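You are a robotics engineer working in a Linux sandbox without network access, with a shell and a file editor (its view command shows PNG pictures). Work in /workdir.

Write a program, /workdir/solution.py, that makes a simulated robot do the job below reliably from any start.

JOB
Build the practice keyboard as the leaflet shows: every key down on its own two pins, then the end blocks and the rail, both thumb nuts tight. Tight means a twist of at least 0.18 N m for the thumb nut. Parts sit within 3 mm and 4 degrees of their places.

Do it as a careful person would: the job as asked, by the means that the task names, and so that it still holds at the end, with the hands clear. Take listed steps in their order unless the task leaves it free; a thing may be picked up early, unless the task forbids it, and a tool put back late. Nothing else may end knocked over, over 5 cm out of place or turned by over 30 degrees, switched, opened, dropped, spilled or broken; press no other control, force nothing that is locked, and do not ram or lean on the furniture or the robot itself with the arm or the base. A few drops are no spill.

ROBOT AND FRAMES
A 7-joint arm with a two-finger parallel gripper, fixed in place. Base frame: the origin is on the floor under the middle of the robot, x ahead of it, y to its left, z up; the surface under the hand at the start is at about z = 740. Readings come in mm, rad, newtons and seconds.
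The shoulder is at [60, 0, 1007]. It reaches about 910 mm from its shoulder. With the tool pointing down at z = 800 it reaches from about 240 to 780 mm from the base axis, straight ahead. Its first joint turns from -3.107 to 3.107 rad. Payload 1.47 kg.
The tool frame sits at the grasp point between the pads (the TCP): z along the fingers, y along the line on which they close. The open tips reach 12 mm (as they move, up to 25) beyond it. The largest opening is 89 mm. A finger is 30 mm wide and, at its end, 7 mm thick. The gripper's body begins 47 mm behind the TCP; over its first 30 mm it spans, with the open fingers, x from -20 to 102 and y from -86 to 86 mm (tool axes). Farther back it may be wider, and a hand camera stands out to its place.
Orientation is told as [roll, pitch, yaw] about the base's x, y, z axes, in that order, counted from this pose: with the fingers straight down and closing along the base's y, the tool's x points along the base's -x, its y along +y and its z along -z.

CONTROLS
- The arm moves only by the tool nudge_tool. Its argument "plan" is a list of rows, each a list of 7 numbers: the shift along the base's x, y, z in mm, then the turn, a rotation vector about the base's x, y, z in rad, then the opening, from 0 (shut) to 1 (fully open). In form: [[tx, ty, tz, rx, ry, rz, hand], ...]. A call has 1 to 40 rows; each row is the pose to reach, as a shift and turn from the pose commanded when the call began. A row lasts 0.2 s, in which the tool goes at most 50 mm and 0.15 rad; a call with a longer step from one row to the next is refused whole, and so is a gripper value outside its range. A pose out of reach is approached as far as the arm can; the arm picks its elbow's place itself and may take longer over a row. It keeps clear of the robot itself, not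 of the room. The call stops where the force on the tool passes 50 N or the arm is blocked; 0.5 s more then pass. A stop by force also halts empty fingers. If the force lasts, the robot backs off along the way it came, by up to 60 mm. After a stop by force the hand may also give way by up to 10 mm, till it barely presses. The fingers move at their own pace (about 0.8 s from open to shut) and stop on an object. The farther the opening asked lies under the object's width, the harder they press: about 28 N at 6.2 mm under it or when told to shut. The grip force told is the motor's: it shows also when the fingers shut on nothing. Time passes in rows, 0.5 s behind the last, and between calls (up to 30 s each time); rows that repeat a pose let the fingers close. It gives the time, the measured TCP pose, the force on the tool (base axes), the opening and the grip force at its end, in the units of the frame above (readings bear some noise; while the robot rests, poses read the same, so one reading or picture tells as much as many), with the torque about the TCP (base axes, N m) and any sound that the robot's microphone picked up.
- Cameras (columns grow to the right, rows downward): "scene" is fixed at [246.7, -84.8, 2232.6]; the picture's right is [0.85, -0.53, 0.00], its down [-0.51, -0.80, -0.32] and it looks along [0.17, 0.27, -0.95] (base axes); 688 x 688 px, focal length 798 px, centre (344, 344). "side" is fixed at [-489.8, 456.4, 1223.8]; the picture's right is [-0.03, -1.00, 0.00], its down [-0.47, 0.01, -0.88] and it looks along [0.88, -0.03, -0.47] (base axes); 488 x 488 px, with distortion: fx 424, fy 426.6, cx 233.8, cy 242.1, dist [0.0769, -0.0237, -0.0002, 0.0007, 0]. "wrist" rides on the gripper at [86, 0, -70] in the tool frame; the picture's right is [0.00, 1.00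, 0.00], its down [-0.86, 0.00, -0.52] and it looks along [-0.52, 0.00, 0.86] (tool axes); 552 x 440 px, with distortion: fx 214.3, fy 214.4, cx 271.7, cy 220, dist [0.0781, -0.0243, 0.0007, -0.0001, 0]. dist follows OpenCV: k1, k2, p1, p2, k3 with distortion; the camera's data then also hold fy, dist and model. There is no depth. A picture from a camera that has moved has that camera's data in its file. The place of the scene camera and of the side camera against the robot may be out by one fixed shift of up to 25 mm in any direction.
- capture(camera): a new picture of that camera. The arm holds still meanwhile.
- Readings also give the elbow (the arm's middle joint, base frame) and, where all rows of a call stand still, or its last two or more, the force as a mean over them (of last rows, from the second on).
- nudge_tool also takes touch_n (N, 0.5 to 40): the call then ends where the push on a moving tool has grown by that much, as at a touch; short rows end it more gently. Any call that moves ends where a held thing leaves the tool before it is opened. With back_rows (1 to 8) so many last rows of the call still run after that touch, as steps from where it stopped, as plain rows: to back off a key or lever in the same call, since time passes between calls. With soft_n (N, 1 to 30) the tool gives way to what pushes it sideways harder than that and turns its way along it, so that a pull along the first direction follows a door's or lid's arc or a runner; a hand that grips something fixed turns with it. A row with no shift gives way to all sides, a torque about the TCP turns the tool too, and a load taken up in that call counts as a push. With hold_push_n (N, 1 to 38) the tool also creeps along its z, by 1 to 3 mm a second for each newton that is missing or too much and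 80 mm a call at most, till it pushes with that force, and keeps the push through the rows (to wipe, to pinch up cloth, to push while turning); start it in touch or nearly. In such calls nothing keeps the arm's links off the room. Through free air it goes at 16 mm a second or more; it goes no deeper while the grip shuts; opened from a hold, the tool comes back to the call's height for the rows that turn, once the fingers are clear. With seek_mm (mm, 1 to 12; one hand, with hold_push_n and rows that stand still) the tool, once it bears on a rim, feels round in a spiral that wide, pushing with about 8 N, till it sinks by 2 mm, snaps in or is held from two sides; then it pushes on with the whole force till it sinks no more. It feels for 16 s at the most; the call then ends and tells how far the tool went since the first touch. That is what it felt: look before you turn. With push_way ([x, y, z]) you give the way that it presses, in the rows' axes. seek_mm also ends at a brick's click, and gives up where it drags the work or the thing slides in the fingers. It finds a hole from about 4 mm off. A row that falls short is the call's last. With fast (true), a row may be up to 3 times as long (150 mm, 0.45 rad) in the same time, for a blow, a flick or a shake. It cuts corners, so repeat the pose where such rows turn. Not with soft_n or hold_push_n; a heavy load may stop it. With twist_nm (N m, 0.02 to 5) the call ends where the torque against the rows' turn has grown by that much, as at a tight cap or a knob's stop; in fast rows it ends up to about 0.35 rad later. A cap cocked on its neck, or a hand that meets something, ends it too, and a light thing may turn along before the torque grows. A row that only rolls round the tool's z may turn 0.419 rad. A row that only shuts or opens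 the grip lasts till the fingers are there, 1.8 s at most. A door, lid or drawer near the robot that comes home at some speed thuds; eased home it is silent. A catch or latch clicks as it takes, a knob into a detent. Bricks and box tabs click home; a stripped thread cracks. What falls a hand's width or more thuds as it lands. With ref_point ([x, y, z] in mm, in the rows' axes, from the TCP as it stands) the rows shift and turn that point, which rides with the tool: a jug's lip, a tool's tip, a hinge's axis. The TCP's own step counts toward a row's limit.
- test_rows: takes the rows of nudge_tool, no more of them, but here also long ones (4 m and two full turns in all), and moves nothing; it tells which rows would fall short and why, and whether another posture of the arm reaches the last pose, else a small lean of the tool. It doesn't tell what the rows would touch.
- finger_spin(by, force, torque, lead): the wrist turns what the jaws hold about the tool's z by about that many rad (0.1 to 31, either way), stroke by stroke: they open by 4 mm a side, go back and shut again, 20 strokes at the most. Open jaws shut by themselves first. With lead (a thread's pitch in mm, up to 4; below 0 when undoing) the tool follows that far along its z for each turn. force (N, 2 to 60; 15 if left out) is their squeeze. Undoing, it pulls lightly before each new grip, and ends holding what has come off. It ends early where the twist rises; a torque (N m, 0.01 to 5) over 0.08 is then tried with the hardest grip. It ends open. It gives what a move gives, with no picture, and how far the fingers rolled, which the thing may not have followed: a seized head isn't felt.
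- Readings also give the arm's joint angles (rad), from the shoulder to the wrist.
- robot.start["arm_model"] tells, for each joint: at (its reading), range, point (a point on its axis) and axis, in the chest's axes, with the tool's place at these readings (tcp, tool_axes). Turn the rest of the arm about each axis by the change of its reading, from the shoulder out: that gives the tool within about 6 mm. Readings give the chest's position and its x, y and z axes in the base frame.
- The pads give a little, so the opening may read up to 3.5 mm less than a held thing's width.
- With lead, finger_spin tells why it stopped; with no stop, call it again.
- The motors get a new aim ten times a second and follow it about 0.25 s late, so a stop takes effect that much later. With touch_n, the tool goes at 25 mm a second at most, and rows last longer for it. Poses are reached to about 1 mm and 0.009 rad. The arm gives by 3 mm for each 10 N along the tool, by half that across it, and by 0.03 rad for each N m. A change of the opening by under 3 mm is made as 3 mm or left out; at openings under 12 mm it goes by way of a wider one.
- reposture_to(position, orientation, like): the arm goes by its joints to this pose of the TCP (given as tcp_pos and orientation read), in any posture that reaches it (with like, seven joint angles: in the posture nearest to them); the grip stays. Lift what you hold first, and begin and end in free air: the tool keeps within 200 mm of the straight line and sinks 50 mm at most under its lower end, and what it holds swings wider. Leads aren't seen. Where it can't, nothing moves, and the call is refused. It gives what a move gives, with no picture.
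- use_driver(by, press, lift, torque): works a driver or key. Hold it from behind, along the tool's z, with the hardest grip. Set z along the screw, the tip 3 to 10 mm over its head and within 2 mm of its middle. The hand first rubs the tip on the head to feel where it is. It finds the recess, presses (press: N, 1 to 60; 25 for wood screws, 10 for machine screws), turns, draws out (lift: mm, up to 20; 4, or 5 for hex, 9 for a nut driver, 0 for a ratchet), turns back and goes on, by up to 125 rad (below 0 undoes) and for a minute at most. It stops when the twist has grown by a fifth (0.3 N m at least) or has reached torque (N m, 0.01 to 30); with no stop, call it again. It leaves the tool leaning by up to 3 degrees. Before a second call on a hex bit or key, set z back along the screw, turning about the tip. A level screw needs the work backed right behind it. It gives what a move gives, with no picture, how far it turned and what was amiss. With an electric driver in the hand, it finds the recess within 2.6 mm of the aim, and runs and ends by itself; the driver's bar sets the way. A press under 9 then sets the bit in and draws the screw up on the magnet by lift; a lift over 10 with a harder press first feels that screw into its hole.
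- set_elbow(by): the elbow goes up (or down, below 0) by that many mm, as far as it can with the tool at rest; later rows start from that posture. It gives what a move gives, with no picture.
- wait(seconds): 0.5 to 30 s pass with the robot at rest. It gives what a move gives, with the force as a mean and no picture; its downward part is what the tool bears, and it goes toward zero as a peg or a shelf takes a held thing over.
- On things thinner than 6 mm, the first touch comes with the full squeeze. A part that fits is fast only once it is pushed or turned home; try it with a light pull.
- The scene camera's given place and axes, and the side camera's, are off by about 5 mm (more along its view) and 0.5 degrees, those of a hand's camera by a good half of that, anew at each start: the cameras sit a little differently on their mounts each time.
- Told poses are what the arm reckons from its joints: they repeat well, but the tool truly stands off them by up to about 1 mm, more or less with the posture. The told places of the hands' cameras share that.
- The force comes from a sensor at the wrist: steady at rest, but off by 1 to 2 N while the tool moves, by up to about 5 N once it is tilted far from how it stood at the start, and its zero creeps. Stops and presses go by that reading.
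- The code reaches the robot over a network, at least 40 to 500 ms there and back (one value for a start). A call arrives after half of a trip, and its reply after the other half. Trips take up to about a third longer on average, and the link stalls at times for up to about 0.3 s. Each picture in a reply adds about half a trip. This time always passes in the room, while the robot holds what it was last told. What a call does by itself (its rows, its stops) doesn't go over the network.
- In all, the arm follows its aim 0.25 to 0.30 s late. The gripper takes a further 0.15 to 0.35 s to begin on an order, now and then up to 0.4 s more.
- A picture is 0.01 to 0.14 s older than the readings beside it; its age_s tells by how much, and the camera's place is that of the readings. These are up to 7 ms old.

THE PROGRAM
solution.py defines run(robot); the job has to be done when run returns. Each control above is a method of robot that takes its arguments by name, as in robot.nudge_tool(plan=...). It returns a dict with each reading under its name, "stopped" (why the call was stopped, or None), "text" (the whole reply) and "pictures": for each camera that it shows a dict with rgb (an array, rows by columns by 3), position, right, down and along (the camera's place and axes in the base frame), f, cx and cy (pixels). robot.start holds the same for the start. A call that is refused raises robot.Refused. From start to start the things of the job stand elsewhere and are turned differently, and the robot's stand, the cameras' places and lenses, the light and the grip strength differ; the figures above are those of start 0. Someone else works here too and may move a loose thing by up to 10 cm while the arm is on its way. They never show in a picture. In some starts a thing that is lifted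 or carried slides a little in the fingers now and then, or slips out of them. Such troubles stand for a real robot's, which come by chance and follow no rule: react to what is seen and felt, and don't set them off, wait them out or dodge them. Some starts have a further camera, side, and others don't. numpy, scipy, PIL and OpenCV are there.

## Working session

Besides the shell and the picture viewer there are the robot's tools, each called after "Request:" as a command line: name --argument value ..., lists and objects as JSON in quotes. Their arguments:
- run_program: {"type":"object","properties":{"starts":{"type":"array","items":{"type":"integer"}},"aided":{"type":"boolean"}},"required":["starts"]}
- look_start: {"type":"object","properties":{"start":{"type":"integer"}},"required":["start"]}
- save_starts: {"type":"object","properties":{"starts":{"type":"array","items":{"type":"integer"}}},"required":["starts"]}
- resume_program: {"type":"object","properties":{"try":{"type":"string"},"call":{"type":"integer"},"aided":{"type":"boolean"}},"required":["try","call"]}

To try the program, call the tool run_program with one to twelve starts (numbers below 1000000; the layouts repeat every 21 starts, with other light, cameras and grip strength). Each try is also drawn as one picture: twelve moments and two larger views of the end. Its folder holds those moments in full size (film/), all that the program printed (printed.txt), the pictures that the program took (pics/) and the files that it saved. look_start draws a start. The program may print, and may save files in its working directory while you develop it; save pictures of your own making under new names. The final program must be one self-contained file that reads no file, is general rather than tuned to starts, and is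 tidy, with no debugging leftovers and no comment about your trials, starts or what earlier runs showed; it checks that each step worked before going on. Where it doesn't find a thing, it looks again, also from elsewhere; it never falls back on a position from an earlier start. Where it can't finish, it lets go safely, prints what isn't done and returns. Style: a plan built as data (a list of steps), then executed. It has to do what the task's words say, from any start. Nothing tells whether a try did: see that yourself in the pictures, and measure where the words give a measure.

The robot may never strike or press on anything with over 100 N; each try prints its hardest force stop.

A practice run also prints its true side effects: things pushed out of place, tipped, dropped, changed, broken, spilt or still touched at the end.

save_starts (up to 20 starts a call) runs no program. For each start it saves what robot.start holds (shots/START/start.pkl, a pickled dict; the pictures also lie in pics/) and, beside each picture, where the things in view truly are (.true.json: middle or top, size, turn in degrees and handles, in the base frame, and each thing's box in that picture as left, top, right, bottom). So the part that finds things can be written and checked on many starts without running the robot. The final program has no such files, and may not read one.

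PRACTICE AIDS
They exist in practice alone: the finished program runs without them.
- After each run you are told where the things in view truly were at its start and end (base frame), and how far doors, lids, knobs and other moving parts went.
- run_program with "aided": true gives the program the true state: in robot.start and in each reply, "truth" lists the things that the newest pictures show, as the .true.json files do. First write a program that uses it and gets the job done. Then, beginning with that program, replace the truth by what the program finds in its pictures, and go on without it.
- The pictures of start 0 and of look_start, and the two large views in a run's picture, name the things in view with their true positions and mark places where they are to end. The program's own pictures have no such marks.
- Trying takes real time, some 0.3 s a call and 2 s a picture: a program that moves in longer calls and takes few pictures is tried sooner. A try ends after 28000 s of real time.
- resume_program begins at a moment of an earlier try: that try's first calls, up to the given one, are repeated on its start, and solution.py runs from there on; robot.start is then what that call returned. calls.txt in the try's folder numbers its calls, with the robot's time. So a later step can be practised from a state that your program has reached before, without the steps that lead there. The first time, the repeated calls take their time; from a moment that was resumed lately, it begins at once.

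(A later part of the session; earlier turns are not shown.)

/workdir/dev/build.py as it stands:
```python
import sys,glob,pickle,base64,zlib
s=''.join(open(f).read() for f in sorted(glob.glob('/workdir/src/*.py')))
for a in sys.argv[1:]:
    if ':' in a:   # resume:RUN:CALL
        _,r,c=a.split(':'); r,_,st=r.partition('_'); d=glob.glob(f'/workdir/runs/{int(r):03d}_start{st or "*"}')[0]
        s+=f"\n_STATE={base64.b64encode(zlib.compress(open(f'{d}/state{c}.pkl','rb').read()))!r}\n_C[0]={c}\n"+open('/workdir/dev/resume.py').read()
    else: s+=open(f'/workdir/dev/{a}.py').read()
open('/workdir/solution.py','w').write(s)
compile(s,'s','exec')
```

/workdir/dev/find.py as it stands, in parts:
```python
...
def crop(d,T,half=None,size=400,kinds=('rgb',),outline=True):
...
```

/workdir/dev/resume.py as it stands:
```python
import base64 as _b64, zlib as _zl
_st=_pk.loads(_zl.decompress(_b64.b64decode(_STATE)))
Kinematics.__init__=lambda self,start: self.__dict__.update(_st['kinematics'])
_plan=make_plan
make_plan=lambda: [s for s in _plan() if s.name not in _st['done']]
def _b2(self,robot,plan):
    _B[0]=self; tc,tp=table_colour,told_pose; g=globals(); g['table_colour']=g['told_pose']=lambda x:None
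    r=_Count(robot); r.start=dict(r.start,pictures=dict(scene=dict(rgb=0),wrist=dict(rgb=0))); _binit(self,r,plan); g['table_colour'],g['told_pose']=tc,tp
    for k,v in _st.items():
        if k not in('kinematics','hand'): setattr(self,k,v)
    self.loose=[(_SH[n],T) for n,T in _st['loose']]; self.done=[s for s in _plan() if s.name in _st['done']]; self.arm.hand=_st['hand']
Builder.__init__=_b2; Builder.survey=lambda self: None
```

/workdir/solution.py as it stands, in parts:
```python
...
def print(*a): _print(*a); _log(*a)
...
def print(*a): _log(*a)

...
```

```bash
cd /workdir && ls && ls runs | tail -20
```

```text
dev
pics
runs
shots
solution.py
solution_v35.py
solution_v37.py
src
src_v14
src_v15
src_v16
src_v18b
src_v21
src_v23
src_v25
src_v26
src_v28
src_v33
src_v35
src_v36
src_v37
start0
035_start309
035_start310
035_start311
036_start302
036_start304
036_start309
037_start17
037_start304
038_start312
038_start313
038_start314
038_start315
038_start316
038_start317
038_start318
038_start319
038_start320
038_start321
038_start322
038_start323
```

```bash
cd /workdir && python3 dev/build.py && cmp solution.py solution_v37.py && echo same && wc solution.py && grep -nE "open\(|pickle|imwrite|truth|debug|np\.load|np\.save" solution.py; python3 -m pyflakes solution.py 2>&1 | head; python3 -c "import solution; print('ok')"
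```

```text
same
  2176  13787 112259 solution.py
python3.13: No module named pyflakes
ok
```

Request:
run_program --starts '[324,325,326,327,328,329,330,331,332,333,334,335]'

```text
start 324: the program ran to its end; ended at 1474 s after 565 calls; force stops 0; side effects: none; picture: runs/039_start324/film.png
truly, at the start (base frame, mm): key bed middle [417.0, 348.0, 776.0], turned -44.0 degrees; red dot piano key middle [187.0, 493.0, 750.0], turned -148.0 degrees; orange dot piano key middle [814.0, 15.0, 750.0], turned -47.0 degrees; yellow dot piano key middle [537.0, 96.0, 750.0], turned 48.0 degrees; green dot piano key middle [344.0, 647.0, 750.0], turned -135.0 degrees; blue dot piano key middle [127.0, 415.0, 750.0], turned -126.0 degrees; purple dot piano key middle [571.0, 150.0, 750.0], turned 53.0 degrees; pink dot piano key middle [245.0, 527.0, 750.0], turned -135.0 degrees; wide red dot piano key middle [753.0, 184.0, 750.0], turned 134.0 degrees; black piano key middle [-9.0, 660.0, 755.0], turned 70.0 degrees; black piano key middle [293.0, 577.0, 755.0], turned -113.0 degrees; black piano key middle [489.0, 54.0, 755.0], turned -149.0 degrees; black piano key middle [642.0, 231.0, 755.0], turned 60.0 degrees; black piano key middle [628.0, 398.0, 755.0], turned -140.0 degrees; end block middle [157.0, 654.0, 755.0], turned -48.0 degrees; end block middle [756.0, 99.0, 755.0], turned -47.0 degrees
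truly, at the end (base frame, mm): key bed middle [417.0, 348.0, 776.0], turned -44.0 degrees; red dot piano key middle [358.0, 405.0, 772.0], turned -44.0 degrees; orange dot piano key middle [374.0, 389.0, 772.0], turned -44.0 degrees; yellow dot piano key middle [392.0, 373.0, 772.0], turned -44.0 degrees; green dot piano key middle [408.0, 356.0, 772.0], turned -44.0 degrees; blue dot piano key middle [426.0, 340.0, 772.0], turned -44.0 degrees; purple dot piano key middle [442.0, 324.0, 772.0], turned -44.0 degrees; pink dot piano key middle [460.0, 308.0, 772.0], turned -44.0 degrees; wide red dot piano key middle [477.0, 292.0, 772.0], turned -43.0 degrees; black piano key middle [472.0, 333.0, 777.0], turned -43.0 degrees; black piano key middle [433.0, 370.0, 777.0], turned -44.0 degrees; black piano key middle [453.0, 351.0, 777.0], turned -44.0 degrees; black piano key middle [403.0, 399.0, 777.0], turned -44.0 degrees; black piano key middle [383.0, 418.0, 777.0], turned -44.0 degrees; end block middle [337.0, 424.0, 770.0], turned -44.0 degrees; end block middle [497.0, 272.0, 770.0], turned -44.0 degrees
The keyboard is built.

start 325: the program ran to its end; ended at 1432 s after 584 calls; force stops 0; side effects: none; picture: runs/039_start325/film.png
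truly, at the start (base frame, mm): key bed middle [403.0, 380.0, 776.0], turned -49.0 degrees; red dot piano key middle [-37.0, 714.0, 750.0], turned -8.0 degrees; orange dot piano key middle [615.0, 169.0, 750.0], turned 48.0 degrees; yellow dot piano key middle [491.0, 58.0, 750.0], turned 38.0 degrees; green dot piano key middle [333.0, 695.0, 750.0], turned -42.0 degrees; blue dot piano key middle [-20.0, 484.0, 750.0], turned -135.0 degrees; purple dot piano key middle [507.0, 118.0, 750.0], turned 46.0 degrees; pink dot piano key middle [230.0, 569.0, 750.0], turned 43.0 degrees; wide red dot piano key middle [695.0, 262.0, 750.0], turned 48.0 degrees; black piano key middle [90.0, 452.0, 755.0], turned 27.0 degrees; black piano key middle [176.0, 468.0, 755.0], turned 50.0 degrees; black piano key middle [372.0, 85.0, 755.0], turned 54.0 degrees; black piano key middle [639.0, 248.0, 755.0], turned 36.0 degrees; black piano key middle [525.0, 168.0, 755.0], turned 37.0 degrees; end block middle [183.0, 768.0, 755.0], turned -146.0 degrees; end block middle [751.0, 19.0, 755.0], turned 111.0 degrees
truly, at the end (base frame, mm): key bed middle [403.0, 380.0, 776.0], turned -49.0 degrees; red dot piano key middle [349.0, 442.0, 772.0], turned -49.0 degrees; orange dot piano key middle [364.0, 424.0, 772.0], turned -49.0 degrees; yellow dot piano key middle [380.0, 407.0, 772.0], turned -49.0 degrees; green dot piano key middle [395.0, 388.0, 772.0], turned -49.0 degrees; blue dot piano key middle [411.0, 371.0, 772.0], turned -49.0 degrees; purple dot piano key middle [426.0, 353.0, 772.0], turned -49.0 degrees; pink dot piano key middle [442.0, 336.0, 772.0], turned -49.0 degrees; wide red dot piano key middle [457.0, 318.0, 772.0], turned -49.0 degrees; black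 piano key middle [456.0, 359.0, 777.0], turned -49.0 degrees; black piano key middle [375.0, 452.0, 777.0], turned -49.0 degrees; black piano key middle [439.0, 380.0, 777.0], turned -49.0 degrees; black piano key middle [421.0, 400.0, 777.0], turned -49.0 degrees; black piano key middle [393.0, 431.0, 777.0], turned -49.0 degrees; end block middle [331.0, 463.0, 770.0], turned -49.0 degrees; end block middle [475.0, 296.0, 770.0], turned -49.0 degrees
The keyboard is built.

start 326: the program ran to its end; ended at 1509 s after 651 calls; force stops 0; side effects: none; picture: runs/039_start326/film.png
truly, at the start (base frame, mm): key bed middle [503.0, -38.0, 776.0], turned 9.0 degrees; red dot piano key middle [402.0, 219.0, 750.0], turned 180.0 degrees; orange dot piano key middle [668.0, -454.0, 750.0], turned -13.0 degrees; yellow dot piano key middle [335.0, -368.0, 750.0], turned -5.0 degrees; green dot piano key middle [595.0, 310.0, 750.0], turned 83.0 degrees; blue dot piano key middle [322.0, 240.0, 750.0], turned 25.0 degrees; purple dot piano key middle [389.0, -304.0, 750.0], turned 2.0 degrees; pink dot piano key middle [454.0, 251.0, 750.0], turned -175.0 degrees; wide red dot piano key middle [592.0, -336.0, 750.0], turned -2.0 degrees; black piano key middle [616.0, 161.0, 755.0], turned 145.0 degrees; black piano key middle [530.0, 171.0, 755.0], turned 165.0 degrees; black piano key middle [268.0, -325.0, 755.0], turned -3.0 degrees; black piano key middle [535.0, -303.0, 755.0], turned 6.0 degrees; black piano key middle [469.0, -337.0, 755.0], turned -25.0 degrees; end block middle [406.0, 482.0, 755.0], turned -4.0 degrees; end block middle [482.0, -556.0, 755.0], turned 39.0 degrees
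truly, at the end (base frame, mm): key bed middle [502.0, -39.0, 776.0], turned 10.0 degrees; red dot piano key middle [421.0, -52.0, 772.0], turned 9.0 degrees; orange dot piano key middle [444.0, -48.0, 772.0], turned 9.0 degrees; yellow dot piano key middle [468.0, -45.0, 772.0], turned 9.0 degrees; green dot piano key middle [491.0, -41.0, 772.0], turned 10.0 degrees; blue dot piano key middle [514.0, -37.0, 772.0], turned 9.0 degrees; purple dot piano key middle [537.0, -33.0, 772.0], turned 9.0 degrees; pink dot piano key middle [560.0, -30.0, 772.0], turned 9.0 degrees; wide red dot piano key middle [584.0, -25.0, 772.0], turned 10.0 degrees; black piano key middle [454.0, -20.0, 777.0], turned 9.0 degrees; black piano key middle [426.0, -25.0, 777.0], turned 10.0 degrees; black piano key middle [548.0, -5.0, 777.0], turned 10.0 degrees; black piano key middle [495.0, -13.0, 777.0], turned 9.0 degrees; black piano key middle [521.0, -9.0, 777.0], turned 10.0 degrees; end block middle [610.0, -21.0, 770.0], turned 10.0 degrees; end block middle [393.0, -57.0, 770.0], turned 10.0 degrees
key D sharp: a move was stopped: stopped in row 5: the held thing left the tool; the commanded pose is now the measured one
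right end block: the way was cut short: stopped in row 4: the held thing left the tool; the commanded pose is now the measured one
The keyboard is built.

start 327: the program ran to its end; ended at 1559 s after 605 calls; force stops 0; side effects: none; picture: runs/039_start327/film.png
truly, at the start (base frame, mm): key bed middle [472.0, 337.0, 776.0], turned -132.0 degrees; red dot piano key middle [205.0, 496.0, 750.0], turned 12.0 degrees; orange dot piano key middle [643.0, 192.0, 750.0], turned 44.0 degrees; yellow dot piano key middle [506.0, 47.0, 750.0], turned 45.0 degrees; green dot piano key middle [281.0, 589.0, 750.0], turned -128.0 degrees; blue dot piano key middle [158.0, 393.0, 750.0], turned -127.0 degrees; purple dot piano key middle [573.0, 50.0, 750.0], turned 51.0 degrees; pink dot piano key middle [111.0, 768.0, 750.0], turned -73.0 degrees; wide red dot piano key middle [715.0, 210.0, 750.0], turned 48.0 degrees; black piano key middle [83.0, 540.0, 755.0], turned -39.0 degrees; black piano key middle [318.0, 691.0, 755.0], turned -12.0 degrees; black piano key middle [505.0, -48.0, 755.0], turned -102.0 degrees; black piano key middle [778.0, 259.0, 755.0], turned -144.0 degrees; black piano key middle [606.0, 172.0, 755.0], turned 43.0 degrees; end block middle [141.0, 665.0, 755.0], turned -47.0 degrees; end block middle [760.0, 31.0, 755.0], turned -39.0 degrees
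truly, at the end (base frame, mm): key bed middle [470.0, 337.0, 776.0], turned -133.0 degrees; red dot piano key middle [526.0, 398.0, 772.0], turned -133.0 degrees; orange dot piano key middle [510.0, 380.0, 772.0], turned -133.0 degrees; yellow dot piano key middle [495.0, 363.0, 772.0], turned -133.0 degrees; green dot piano key middle [478.0, 346.0, 772.0], turned -133.0 degrees; blue dot piano key middle [462.0, 329.0, 772.0], turned -133.0 degrees; purple dot piano key middle [447.0, 311.0, 772.0], turned -133.0 degrees; pink dot piano key middle [430.0, 295.0, 772.0], turned -133.0 degrees; wide red dot piano key middle [415.0, 277.0, 772.0], turned -133.0 degrees; black piano key middle [455.0, 283.0, 777.0], turned -133.0 degrees; black piano key middle [492.0, 322.0, 777.0], turned -133.0 degrees; black piano key middle [474.0, 302.0, 777.0], turned -133.0 degrees; black piano key middle [520.0, 353.0, 777.0], turned -133.0 degrees; black piano key middle [539.0, 373.0, 777.0], turned -133.0 degrees; end block middle [395.0, 257.0, 770.0], turned -133.0 degrees; end block middle [545.0, 418.0, 770.0], turned -133.0 degrees
key high C: a move was stopped: stopped in row 4: the held thing left the tool; the commanded pose is now the measured one
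The keyboard is built.

start 328: the program ran to its end; ended at 1762 s after 700 calls; force stops 0; side effects: none; picture: runs/039_start328/film.png
truly, at the start (base frame, mm): key bed middle [537.0, -43.0, 776.0], turned 86.0 degrees; red dot piano key middle [435.0, 220.0, 750.0], turned -177.0 degrees; orange dot piano key middle [602.0, -326.0, 750.0], turned -166.0 degrees; yellow dot piano key middle [338.0, -314.0, 750.0], turned -4.0 degrees; green dot piano key middle [578.0, 235.0, 750.0], turned -9.0 degrees; blue dot piano key middle [265.0, 215.0, 750.0], turned 179.0 degrees; purple dot piano key middle [397.0, -318.0, 750.0], turned -2.0 degrees; pink dot piano key middle [334.0, 338.0, 750.0], turned 2.0 degrees; wide red dot piano key middle [801.0, -305.0, 750.0], turned 69.0 degrees; black piano key middle [615.0, 491.0, 755.0], turned 19.0 degrees; black piano key middle [495.0, 232.0, 755.0], turned 163.0 degrees; black piano key middle [283.0, -341.0, 755.0], turned 3.0 degrees; black piano key middle [526.0, -483.0, 755.0], turned -62.0 degrees; black piano key middle [501.0, -299.0, 755.0], turned 33.0 degrees; end block middle [542.0, 366.0, 755.0], turned -90.0 degrees; end block middle [609.0, -564.0, 755.0], turned -88.0 degrees
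truly, at the end (base frame, mm): key bed middle [536.0, -42.0, 776.0], turned 86.0 degrees; red dot piano key middle [531.0, -124.0, 772.0], turned 86.0 degrees; orange dot piano key middle [532.0, -102.0, 772.0], turned 86.0 degrees; yellow dot piano key middle [534.0, -78.0, 772.0], turned 86.0 degrees; green dot piano key middle [535.0, -54.0, 772.0], turned 86.0 degrees; blue dot piano key middle [538.0, -31.0, 772.0], turned 85.0 degrees; purple dot piano key middle [539.0, -7.0, 772.0], turned 86.0 degrees; pink dot piano key middle [541.0, 16.0, 772.0], turned 86.0 degrees; wide red dot piano key middle [543.0, 40.0, 772.0], turned 86.0 degrees; black piano key middle [515.0, 10.0, 777.0], turned 86.0 degrees; black piano key middle [508.0, -85.0, 777.0], turned 86.0 degrees; black piano key middle [511.0, -44.0, 777.0], turned 86.0 degrees; black piano key middle [512.0, -17.0, 777.0], turned 86.0 degrees; black piano key middle [505.0, -113.0, 777.0], turned 86.0 degrees; end block middle [529.0, -153.0, 770.0], turned 86.0 degrees; end block middle [545.0, 67.0, 770.0], turned 86.0 degrees
key high C: the way was cut short: stopped in row 7: the held thing left the tool; the commanded pose is now the measured one
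The keyboard is built.

start 329: the program ran to its end; ended at 1900 s after 700 calls; force stops 0; side effects: none; picture: runs/039_start329/film.png
truly, at the start (base frame, mm): key bed middle [475.0, -200.0, 776.0], turned -90.0 degrees; red dot piano key middle [400.0, 108.0, 750.0], turned 179.0 degrees; orange dot piano key middle [504.0, -452.0, 750.0], turned -1.0 degrees; yellow dot piano key middle [652.0, -460.0, 750.0], turned -177.0 degrees; green dot piano key middle [690.0, 195.0, 750.0], turned -91.0 degrees; blue dot piano key middle [277.0, 97.0, 750.0], turned 174.0 degrees; purple dot piano key middle [408.0, -502.0, 750.0], turned -2.0 degrees; pink dot piano key middle [457.0, 161.0, 750.0], turned -173.0 degrees; wide red dot piano key middle [588.0, -469.0, 750.0], turned 5.0 degrees; black piano key middle [344.0, 111.0, 755.0], turned -16.0 degrees; black piano key middle [549.0, 58.0, 755.0], turned 175.0 degrees; black piano key middle [459.0, -614.0, 755.0], turned -179.0 degrees; black piano key middle [466.0, -423.0, 755.0], turned -3.0 degrees; black piano key middle [308.0, -531.0, 755.0], turned 42.0 degrees; end block middle [419.0, 360.0, 755.0], turned 44.0 degrees; end block middle [576.0, -680.0, 755.0], turned 69.0 degrees
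truly, at the end (base frame, mm): key bed middle [474.0, -200.0, 776.0], turned -90.0 degrees; red dot piano key middle [475.0, -118.0, 772.0], turned -90.0 degrees; orange dot piano key middle [475.0, -141.0, 772.0], turned -90.0 degrees; yellow dot piano key middle [475.0, -165.0, 772.0], turned -90.0 degrees; green dot piano key middle [475.0, -189.0, 772.0], turned -90.0 degrees; blue dot piano key middle [475.0, -212.0, 772.0], turned -90.0 degrees; purple dot piano key middle [475.0, -235.0, 772.0], turned -90.0 degrees; pink dot piano key middle [474.0, -259.0, 772.0], turned -90.0 degrees; wide red dot piano key middle [475.0, -283.0, 772.0], turned -90.0 degrees; black piano key middle [501.0, -197.0, 777.0], turned -90.0 degrees; black piano key middle [502.0, -156.0, 777.0], turned -90.0 degrees; black piano key middle [501.0, -251.0, 777.0], turned -90.0 degrees; black piano key middle [502.0, -128.0, 777.0], turned -90.0 degrees; black piano key middle [501.0, -224.0, 777.0], turned -90.0 degrees; end block middle [474.0, -310.0, 770.0], turned -90.0 degrees; end block middle [475.0, -90.0, 770.0], turned -90.0 degrees
key C: a move was stopped: stopped in row 5: the held thing left the tool; the commanded pose is now the measured one
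left thumb nut: the way was cut short: stopped in row 1: the held thing left the tool; the commanded pose is now the measured one
The keyboard is built.

start 330: the program ran to its end; ended at 1501 s after 639 calls; force stops 0; side effects: none; picture: runs/039_start330/film.png
truly, at the start (base frame, mm): key bed middle [295.0, 422.0, 776.0], turned -53.0 degrees; red dot piano key middle [64.0, 564.0, 750.0], turned -134.0 degrees; orange dot piano key middle [606.0, 36.0, 750.0], turned -42.0 degrees; yellow dot piano key middle [400.0, 153.0, 750.0], turned 45.0 degrees; green dot piano key middle [146.0, 681.0, 750.0], turned -142.0 degrees; blue dot piano key middle [22.0, 439.0, 750.0], turned -138.0 degrees; purple dot piano key middle [448.0, 203.0, 750.0], turned 63.0 degrees; pink dot piano key middle [107.0, 640.0, 750.0], turned -139.0 degrees; wide red dot piano key middle [577.0, 337.0, 750.0], turned 45.0 degrees; black piano key middle [30.0, 515.0, 755.0], turned -147.0 degrees; black piano key middle [282.0, 822.0, 755.0], turned -33.0 degrees; black piano key middle [424.0, 43.0, 755.0], turned -141.0 degrees; black piano key middle [478.0, 281.0, 755.0], turned 51.0 degrees; black piano key middle [640.0, 364.0, 755.0], turned 50.0 degrees; end block middle [-73.0, 743.0, 755.0], turned -79.0 degrees; end block middle [607.0, 163.0, 755.0], turned -43.0 degrees
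truly, at the end (base frame, mm): key bed middle [295.0, 422.0, 776.0], turned -53.0 degrees; red dot piano key middle [245.0, 488.0, 772.0], turned -53.0 degrees; orange dot piano key middle [260.0, 469.0, 772.0], turned -53.0 degrees; yellow dot piano key middle [274.0, 450.0, 772.0], turned -53.0 degrees; green dot piano key middle [288.0, 431.0, 772.0], turned -53.0 degrees; blue dot piano key middle [302.0, 413.0, 772.0], turned -53.0 degrees; purple dot piano key middle [316.0, 394.0, 772.0], turned -53.0 degrees; pink dot piano key middle [330.0, 376.0, 772.0], turned -53.0 degrees; wide red dot piano key middle [344.0, 357.0, 772.0], turned -53.0 degrees; black piano key middle [289.0, 473.0, 777.0], turned -53.0 degrees; black piano key middle [330.0, 419.0, 777.0], turned -53.0 degrees; black piano key middle [347.0, 398.0, 777.0], turned -53.0 degrees; black piano key middle [272.0, 496.0, 777.0], turned -53.0 degrees; black piano key middle [314.0, 441.0, 777.0], turned -53.0 degrees; end block middle [361.0, 334.0, 770.0], turned -53.0 degrees; end block middle [229.0, 510.0, 770.0], turned -53.0 degrees
key C: a move was stopped: stopped in row 5: the held thing left the tool; the commanded pose is now the measured one
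key F: a move was stopped: stopped in row 5: the held thing left the tool; the commanded pose is now the measured one
right end block: it is no longer where it was seen
The keyboard is built.

start 331: the program ran to its end; ended at 1549 s after 660 calls; force stops 0; side effects: none; picture: runs/039_start331/film.png
truly, at the start (base frame, mm): key bed middle [496.0, 19.0, 776.0], turned -92.0 degrees; red dot piano key middle [408.0, 281.0, 750.0], turned 177.0 degrees; orange dot piano key middle [240.0, -169.0, 750.0], turned 6.0 degrees; yellow dot piano key middle [361.0, -290.0, 750.0], turned -12.0 degrees; green dot piano key middle [596.0, 269.0, 750.0], turned -176.0 degrees; blue dot piano key middle [284.0, 306.0, 750.0], turned -12.0 degrees; purple dot piano key middle [487.0, -282.0, 750.0], turned -6.0 degrees; pink dot piano key middle [470.0, 265.0, 750.0], turned -174.0 degrees; wide red dot piano key middle [437.0, -478.0, 750.0], turned 117.0 degrees; black piano key middle [354.0, 229.0, 755.0], turned 178.0 degrees; black piano key middle [534.0, 263.0, 755.0], turned -167.0 degrees; black piano key middle [298.0, -296.0, 755.0], turned -5.0 degrees; black piano key middle [567.0, -244.0, 755.0], turned -26.0 degrees; black piano key middle [423.0, -231.0, 755.0], turned -2.0 degrees; end block middle [538.0, 455.0, 755.0], turned 121.0 degrees; end block middle [610.0, -421.0, 755.0], turned -28.0 degrees
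truly, at the end (base frame, mm): key bed middle [496.0, 19.0, 776.0], turned -93.0 degrees; red dot piano key middle [500.0, 101.0, 772.0], turned -93.0 degrees; orange dot piano key middle [499.0, 78.0, 772.0], turned -93.0 degrees; yellow dot piano key middle [498.0, 54.0, 772.0], turned -93.0 degrees; green dot piano key middle [496.0, 31.0, 772.0], turned -93.0 degrees; blue dot piano key middle [496.0, 7.0, 772.0], turned -93.0 degrees; purple dot piano key middle [494.0, -16.0, 772.0], turned -93.0 degrees; pink dot piano key middle [494.0, -40.0, 772.0], turned -93.0 degrees; wide red dot piano key middle [492.0, -63.0, 772.0], turned -93.0 degrees; black piano key middle [525.0, 62.0, 777.0], turned -93.0 degrees; black piano key middle [526.0, 90.0, 777.0], turned -93.0 degrees; black piano key middle [520.0, -33.0, 777.0], turned -93.0 degrees; black piano key middle [521.0, -6.0, 777.0], turned -93.0 degrees; black piano key middle [523.0, 21.0, 777.0], turned -93.0 degrees; end block middle [500.0, 129.0, 770.0], turned -93.0 degrees; end block middle [491.0, -92.0, 770.0], turned -93.0 degrees
key F: the way was cut short: stopped in row 4: the held thing left the tool; the commanded pose is now the measured one
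key F sharp: a move was stopped: stopped in row 5: the held thing left the tool; the commanded pose is now the measured one
The keyboard is built.

start 332: the program ran to its end; ended at 1656 s after 659 calls; force stops 0; side effects: none; picture: runs/039_start332/film.png
truly, at the start (base frame, mm): key bed middle [260.0, -421.0, 776.0], turned -132.0 degrees; red dot piano key middle [404.0, -165.0, 750.0], turned 135.0 degrees; orange dot piano key middle [83.0, -623.0, 750.0], turned -32.0 degrees; yellow dot piano key middle [-7.0, -489.0, 750.0], turned -48.0 degrees; green dot piano key middle [626.0, -368.0, 750.0], turned 122.0 degrees; blue dot piano key middle [460.0, -16.0, 750.0], turned 118.0 degrees; purple dot piano key middle [11.0, -538.0, 750.0], turned -47.0 degrees; pink dot piano key middle [452.0, -196.0, 750.0], turned 140.0 degrees; wide red dot piano key middle [153.0, -699.0, 750.0], turned -46.0 degrees; black piano key middle [331.0, -160.0, 755.0], turned -64.0 degrees; black piano key middle [470.0, -328.0, 755.0], turned 174.0 degrees; black piano key middle [-23.0, -443.0, 755.0], turned -41.0 degrees; black piano key middle [132.0, -660.0, 755.0], turned -50.0 degrees; black piano key middle [60.0, -553.0, 755.0], turned -42.0 degrees; end block middle [655.0, -101.0, 755.0], turned -8.0 degrees; end block middle [-82.0, -698.0, 755.0], turned -136.0 degrees
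truly, at the end (base frame, mm): key bed middle [260.0, -421.0, 776.0], turned -133.0 degrees; red dot piano key middle [316.0, -361.0, 772.0], turned -133.0 degrees; orange dot piano key middle [300.0, -378.0, 772.0], turned -133.0 degrees; yellow dot piano key middle [284.0, -395.0, 772.0], turned -133.0 degrees; green dot piano key middle [268.0, -412.0, 772.0], turned -133.0 degrees; blue dot piano key middle [253.0, -430.0, 772.0], turned -133.0 degrees; purple dot piano key middle [237.0, -447.0, 772.0], turned -133.0 degrees; pink dot piano key middle [221.0, -465.0, 772.0], turned -133.0 degrees; wide red dot piano key middle [205.0, -482.0, 772.0], turned -132.0 degrees; black piano key middle [282.0, -437.0, 777.0], turned -132.0 degrees; black piano key middle [329.0, -385.0, 777.0], turned -132.0 degrees; black piano key middle [246.0, -476.0, 777.0], turned -133.0 degrees; black piano key middle [264.0, -456.0, 777.0], turned -133.0 degrees; black piano key middle [310.0, -406.0, 777.0], turned -133.0 degrees; end block middle [186.0, -502.0, 770.0], turned -132.0 degrees; end block middle [334.0, -340.0, 770.0], turned -132.0 degrees
key C: it is no longer where it was seen
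key F sharp: a move was stopped: stopped in row 5: the held thing left the tool; the commanded pose is now the measured one
The keyboard is built.

start 333: the program ran to its end; ended at 1628 s after 689 calls; force stops 0; side effects: none; picture: runs/039_start333/film.png
truly, at the start (base frame, mm): key bed middle [475.0, 0.0, 776.0], turned -90.0 degrees; red dot piano key middle [398.0, 293.0, 750.0], turned -179.0 degrees; orange dot piano key middle [519.0, -279.0, 750.0], turned 9.0 degrees; yellow dot piano key middle [349.0, -289.0, 750.0], turned -6.0 degrees; green dot piano key middle [638.0, 318.0, 750.0], turned -8.0 degrees; blue dot piano key middle [269.0, 307.0, 750.0], turned -12.0 degrees; purple dot piano key middle [425.0, -276.0, 750.0], turned 8.0 degrees; pink dot piano key middle [449.0, 282.0, 750.0], turned -177.0 degrees; wide red dot piano key middle [591.0, -285.0, 750.0], turned -7.0 degrees; black piano key middle [346.0, 259.0, 755.0], turned 11.0 degrees; black piano key middle [562.0, 337.0, 755.0], turned 158.0 degrees; black piano key middle [281.0, -216.0, 755.0], turned -2.0 degrees; black piano key middle [591.0, -519.0, 755.0], turned -110.0 degrees; black piano key middle [501.0, -155.0, 755.0], turned -89.0 degrees; end block middle [469.0, 479.0, 755.0], turned 103.0 degrees; end block middle [521.0, -426.0, 755.0], turned -94.0 degrees
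truly, at the end (base frame, mm): key bed middle [475.0, 1.0, 776.0], turned -90.0 degrees; red dot piano key middle [475.0, 83.0, 772.0], turned -90.0 degrees; orange dot piano key middle [475.0, 59.0, 772.0], turned -90.0 degrees; yellow dot piano key middle [476.0, 36.0, 772.0], turned -90.0 degrees; green dot piano key middle [475.0, 12.0, 772.0], turned -90.0 degrees; blue dot piano key middle [475.0, -11.0, 772.0], turned -90.0 degrees; purple dot piano key middle [475.0, -35.0, 772.0], turned -90.0 degrees; pink dot piano key middle [475.0, -58.0, 772.0], turned -90.0 degrees; wide red dot piano key middle [475.0, -81.0, 772.0], turned -90.0 degrees; black piano key middle [502.0, 46.0, 777.0], turned -90.0 degrees; black piano key middle [502.0, -23.0, 777.0], turned -90.0 degrees; black piano key middle [502.0, 4.0, 777.0], turned -90.0 degrees; black piano key middle [502.0, -49.0, 777.0], turned -90.0 degrees; black piano key middle [502.0, 73.0, 777.0], turned -90.0 degrees; end block middle [475.0, -110.0, 770.0], turned -90.0 degrees; end block middle [475.0, 111.0, 770.0], turned -90.0 degrees
key C: it is no longer where it was seen
right thumb nut: no thumb nut is to be seen upright on the table
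The keyboard is built.

start 334: the program ran to its end; ended at 1586 s after 668 calls; force stops 0; side effects: none; picture: runs/039_start334/film.png
truly, at the start (base frame, mm): key bed middle [418.0, 401.0, 776.0], turned -49.0 degrees; red dot piano key middle [164.0, 524.0, 750.0], turned -142.0 degrees; orange dot piano key middle [623.0, 234.0, 750.0], turned 45.0 degrees; yellow dot piano key middle [492.0, 81.0, 750.0], turned -144.0 degrees; green dot piano key middle [304.0, 658.0, 750.0], turned 118.0 degrees; blue dot piano key middle [81.0, 484.0, 750.0], turned 34.0 degrees; purple dot piano key middle [576.0, 116.0, 750.0], turned 50.0 degrees; pink dot piano key middle [248.0, 762.0, 750.0], turned -55.0 degrees; wide red dot piano key middle [693.0, 288.0, 750.0], turned 73.0 degrees; black piano key middle [-44.0, 620.0, 755.0], turned -99.0 degrees; black piano key middle [195.0, 575.0, 755.0], turned -145.0 degrees; black piano key middle [420.0, 70.0, 755.0], turned 51.0 degrees; black piano key middle [767.0, 149.0, 755.0], turned -37.0 degrees; black piano key middle [589.0, 196.0, 755.0], turned 35.0 degrees; end block middle [118.0, 813.0, 755.0], turned -44.0 degrees; end block middle [720.0, -10.0, 755.0], turned 116.0 degrees
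truly, at the end (base frame, mm): key bed middle [419.0, 401.0, 776.0], turned -49.0 degrees; red dot piano key middle [365.0, 463.0, 772.0], turned -49.0 degrees; orange dot piano key middle [380.0, 445.0, 772.0], turned -49.0 degrees; yellow dot piano key middle [396.0, 428.0, 772.0], turned -49.0 degrees; green dot piano key middle [411.0, 410.0, 772.0], turned -49.0 degrees; blue dot piano key middle [426.0, 392.0, 772.0], turned -49.0 degrees; purple dot piano key middle [442.0, 374.0, 772.0], turned -49.0 degrees; pink dot piano key middle [457.0, 357.0, 772.0], turned -49.0 degrees; wide red dot piano key middle [473.0, 339.0, 772.0], turned -49.0 degrees; black piano key middle [472.0, 381.0, 777.0], turned -49.0 degrees; black piano key middle [410.0, 452.0, 777.0], turned -49.0 degrees; black piano key middle [436.0, 421.0, 777.0], turned -49.0 degrees; black piano key middle [454.0, 401.0, 777.0], turned -49.0 degrees; black piano key middle [391.0, 474.0, 777.0], turned -49.0 degrees; end block middle [491.0, 318.0, 770.0], turned -49.0 degrees; end block middle [346.0, 485.0, 770.0], turned -49.0 degrees
key C sharp: it has slipped out of the fingers
The keyboard is built.

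start 335: the program ran to its end; ended at 1643 s after 627 calls; force stops 0; side effects: none; picture: runs/039_start335/film.png
truly, at the start (base frame, mm): key bed middle [398.0, -322.0, 776.0], turned -139.0 degrees; red dot piano key middle [633.0, 76.0, 750.0], turned 115.0 degrees; orange dot piano key middle [243.0, -545.0, 750.0], turned -48.0 degrees; yellow dot piano key middle [6.0, -562.0, 750.0], turned 127.0 degrees; green dot piano key middle [866.0, -126.0, 750.0], turned 74.0 degrees; blue dot piano key middle [459.0, -37.0, 750.0], turned 135.0 degrees; purple dot piano key middle [203.0, -493.0, 750.0], turned 143.0 degrees; pink dot piano key middle [614.0, -108.0, 750.0], turned 126.0 degrees; wide red dot piano key middle [417.0, -545.0, 750.0], turned 125.0 degrees; black piano key middle [785.0, -238.0, 755.0], turned -72.0 degrees; black piano key middle [639.0, -241.0, 755.0], turned 152.0 degrees; black piano key middle [28.0, -438.0, 755.0], turned 147.0 degrees; black piano key middle [308.0, -566.0, 755.0], turned -47.0 degrees; black piano key middle [126.0, -302.0, 755.0], turned 136.0 degrees; end block middle [768.0, 33.0, 755.0], turned 131.0 degrees; end block middle [102.0, -726.0, 755.0], turned -94.0 degrees
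truly, at the end (base frame, mm): key bed middle [398.0, -323.0, 776.0], turned -139.0 degrees; red dot piano key middle [461.0, -270.0, 772.0], turned -140.0 degrees; orange dot piano key middle [443.0, -285.0, 772.0], turned -140.0 degrees; yellow dot piano key middle [425.0, -300.0, 772.0], turned -140.0 degrees; green dot piano key middle [407.0, -316.0, 772.0], turned -140.0 degrees; blue dot piano key middle [389.0, -330.0, 772.0], turned -140.0 degrees; purple dot piano key middle [371.0, -346.0, 772.0], turned -140.0 degrees; pink dot piano key middle [354.0, -361.0, 772.0], turned -139.0 degrees; wide red dot piano key middle [336.0, -376.0, 772.0], turned -139.0 degrees; black piano key middle [377.0, -376.0, 777.0], turned -140.0 degrees; black piano key middle [471.0, -296.0, 777.0], turned -139.0 degrees; black piano key middle [397.0, -359.0, 777.0], turned -140.0 degrees; black piano key middle [449.0, -314.0, 777.0], turned -140.0 degrees; black piano key middle [418.0, -341.0, 777.0], turned -140.0 degrees; end block middle [314.0, -395.0, 770.0], turned -139.0 degrees; end block middle [482.0, -251.0, 770.0], turned -139.0 degrees
key C: it is no longer where it was seen
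The keyboard is built.
```

```bash
cd /workdir; ls runs/039_start324 runs/039_start324/film; ls runs/039_start324/pics | tail -5; tail -8 runs/039_start324/calls.txt | cut -c1-300; python3 -c "
from PIL import Image
import glob
for f in sorted(glob.glob('runs/039_start324/film/*'))[-4:]+['runs/039_start324/film.png']:
    try: print(f, Image.open(f).size)
    except Exception as e: print(f, e)
"
```

```text
runs/039_start324:
calls.txt
film
film.png
pics
printed.txt
solution.py

runs/039_start324/film:
00_0s.png
01_42s.png
02_79s.png
03_132s.png
04_206s.png
05_328s.png
06_455s.png
07_593s.png
08_732s.png
09_903s.png
10_1185s.png
11_1474s.png
604_wrist.png
607_wrist.json
607_wrist.png
617_wrist.json
617_wrist.png
558 1458.3 s nudge_tool
559 1458.7 s capture
560 1463.2 s nudge_tool
561 1464.6 s nudge_tool
562 1468.3 s nudge_tool
563 1469.9 s nudge_tool
564 1471.7 s nudge_tool
565 1473.6 s nudge_tool
runs/039_start324/film/08_732s.png (640, 400)
runs/039_start324/film/09_903s.png (640, 400)
runs/039_start324/film/10_1185s.png (640, 400)
runs/039_start324/film/11_1474s.png (640, 400)
runs/039_start324/film.png (1280, 1000)
```

View /workdir/runs/039_start329/film.png

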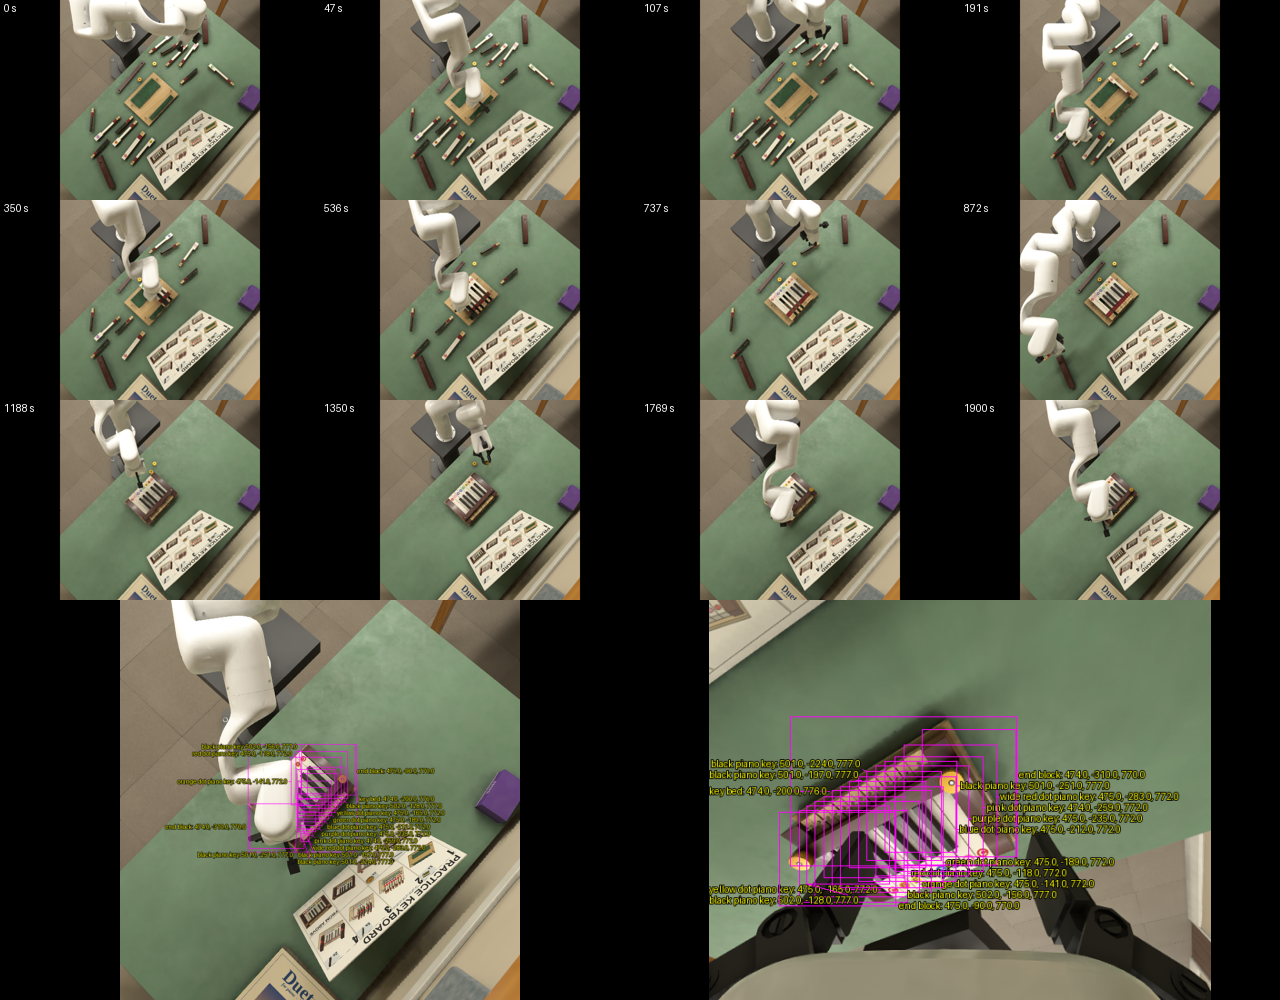

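```bash
cd /workdir && python3 - <<'E'
from PIL import Image, ImageDraw
import glob
W=Image.new('RGB',(4*460,3*370))
for i,s in enumerate(range(324,336)):
    fs=sorted(glob.glob(f'runs/039_start{s}/pics/*_wrist.png'),key=lambda f:int(f.split('/')[-1].split('_')[0]))
    im=Image.open(fs[-1]).convert('RGB').crop((46,20,506,390))
    ImageDraw.Draw(im).text((5,5),f'{s} {fs[-1].split("/")[-1]}',fill='yellow')
    W.paste(im,((i%4)*460,(i//4)*370))
W.save('pics/final39.png')
E
cat > /tmp/end39.py <<'E'
import numpy as np
D={
324:((417,348,-44),[(358,405),(374,389),(392,373),(408,356),(426,340),(442,324),(460,308),(477,292)],[(472,333),(433,370),(453,351),(403,399),(383,418)],[(337,424),(497,272)]),
325:((403,380,-49),[(349,442),(364,424),(380,407),(395,388),(411,371),(426,353),(442,336),(457,318)],[(456,359),(375,452),(439,380),(421,400),(393,431)],[(331,463),(475,296)]),
326:((502,-39,10),[(421,-52),(444,-48),(468,-45),(491,-41),(514,-37),(537,-33),(560,-30),(584,-25)],[(454,-20),(426,-25),(548,-5),(495,-13),(521,-9)],[(610,-21),(393,-57)]),
327:((470,337,-133),[(526,398),(510,380),(495,363),(478,346),(462,329),(447,311),(430,295),(415,277)],[(455,283),(492,322),(474,302),(520,353),(539,373)],[(395,257),(545,418)]),
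328:((536,-42,86),[(531,-124),(532,-102),(534,-78),(535,-54),(538,-31),(539,-7),(541,16),(543,40)],[(515,10),(508,-85),(511,-44),(512,-17),(505,-113)],[(529,-153),(545,67)]),
329:((474,-200,-90),[(475,-118),(475,-141),(475,-165),(475,-189),(475,-212),(475,-235),(474,-259),(475,-283)],[(501,-197),(502,-156),(501,-251),(502,-128),(501,-224)],[(474,-310),(475,-90)]),
330:((295,422,-53),[(245,488),(260,469),(274,450),(288,431),(302,413),(316,394),(330,376),(344,357)],[(289,473),(330,419),(347,398),(272,496),(314,441)],[(361,334),(229,510)]),
331:((496,19,-93),[(500,101),(499,78),(498,54),(496,31),(496,7),(494,-16),(494,-40),(492,-63)],[(525,62),(526,90),(520,-33),(521,-6),(523,21)],[(500,129),(491,-92)]),
332:((260,-421,-133),[(316,-361),(300,-378),(284,-395),(268,-412),(253,-430),(237,-447),(221,-465),(205,-482)],[(282,-437),(329,-385),(246,-476),(264,-456),(310,-406)],[(186,-502),(334,-340)]),
333:((475,1,-90),[(475,83),(475,59),(476,36),(475,12),(475,-11),(475,-35),(475,-58),(475,-81)],[(502,46),(502,-23),(502,4),(502,-49),(502,73)],[(475,-110),(475,111)]),
334:((419,401,-49),[(365,463),(380,445),(396,428),(411,410),(426,392),(442,374),(457,357),(473,339)],[(472,381),(410,452),(436,421),(454,401),(391,474)],[(491,318),(346,485)]),
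335:((398,-323,-139),[(461,-270),(443,-285),(425,-300),(407,-316),(389,-330),(371,-346),(354,-361),(336,-376)],[(377,-376),(471,-296),(397,-359),(449,-314),(418,-341)],[(314,-395),(482,-251)]),
}
want=[np.c_[(np.arange(8)-3.5)*23.5,np.zeros(8)],np.c_[[-72.85,-44.65,-3.36,23.5,50.36],np.full(5,26.7)],np.array([[-110.3,0],[110.3,0]])]
for s,(b,*groups) in D.items():
    a=np.radians(b[2]);R=np.array([[np.cos(a),-np.sin(a)],[np.sin(a),np.cos(a)]])
    out=[]
    for k,(g,w) in enumerate(zip(groups,want)):
        p=(np.array(g)-b[:2])@R
        if k: p=p[np.argsort(p[:,0])]
        out.append(np.linalg.norm(p-w,axis=1).max())
    print(s,'worst mm white/black/block',np.round(out,1))
E
python3 /tmp/end39.py; for s in $(seq 324 335); do echo -n "$s spins: "; grep -c finger_spin runs/039_start$s/calls.txt; done; cat runs/039_start*/printed.txt | grep -cE "left the tool|slipped out"; grep -lE "left the tool|slipped out" runs/039_start*/printed.txt | wc -l; cmp solution.py runs/039_start335/solution.py && echo "same file"
```

```text
324 worst mm white/black/block [1.4 0.9 0.9]
325 worst mm white/black/block [0.9 0.9 0.8]
326 worst mm white/black/block [1.3 1.5 1.3]
327 worst mm white/black/block [1.1 1.6 0.7]
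328 worst mm white/black/block [1.4 2.1 1.7]
329 worst mm white/black/block [1.3 1.6 1. ]
330 worst mm white/black/block [1.  0.9 0.4]
331 worst mm white/black/block [1.1 0.6 1.8]
332 worst mm white/black/block [1.5 1.  1.3]
333 worst mm white/black/block [1.  0.9 0.7]
334 worst mm white/black/block [0.7 0.9 1. ]
335 worst mm white/black/block [1.3 0.9 0.8]
324 spins: 8
325 spins: 8
326 spins: 8
327 spins: 8
328 spins: 8
329 spins: 8
330 spins: 8
331 spins: 8
332 spins: 8
333 spins: 8
334 spins: 8
335 spins: 10
12
8
same file
```

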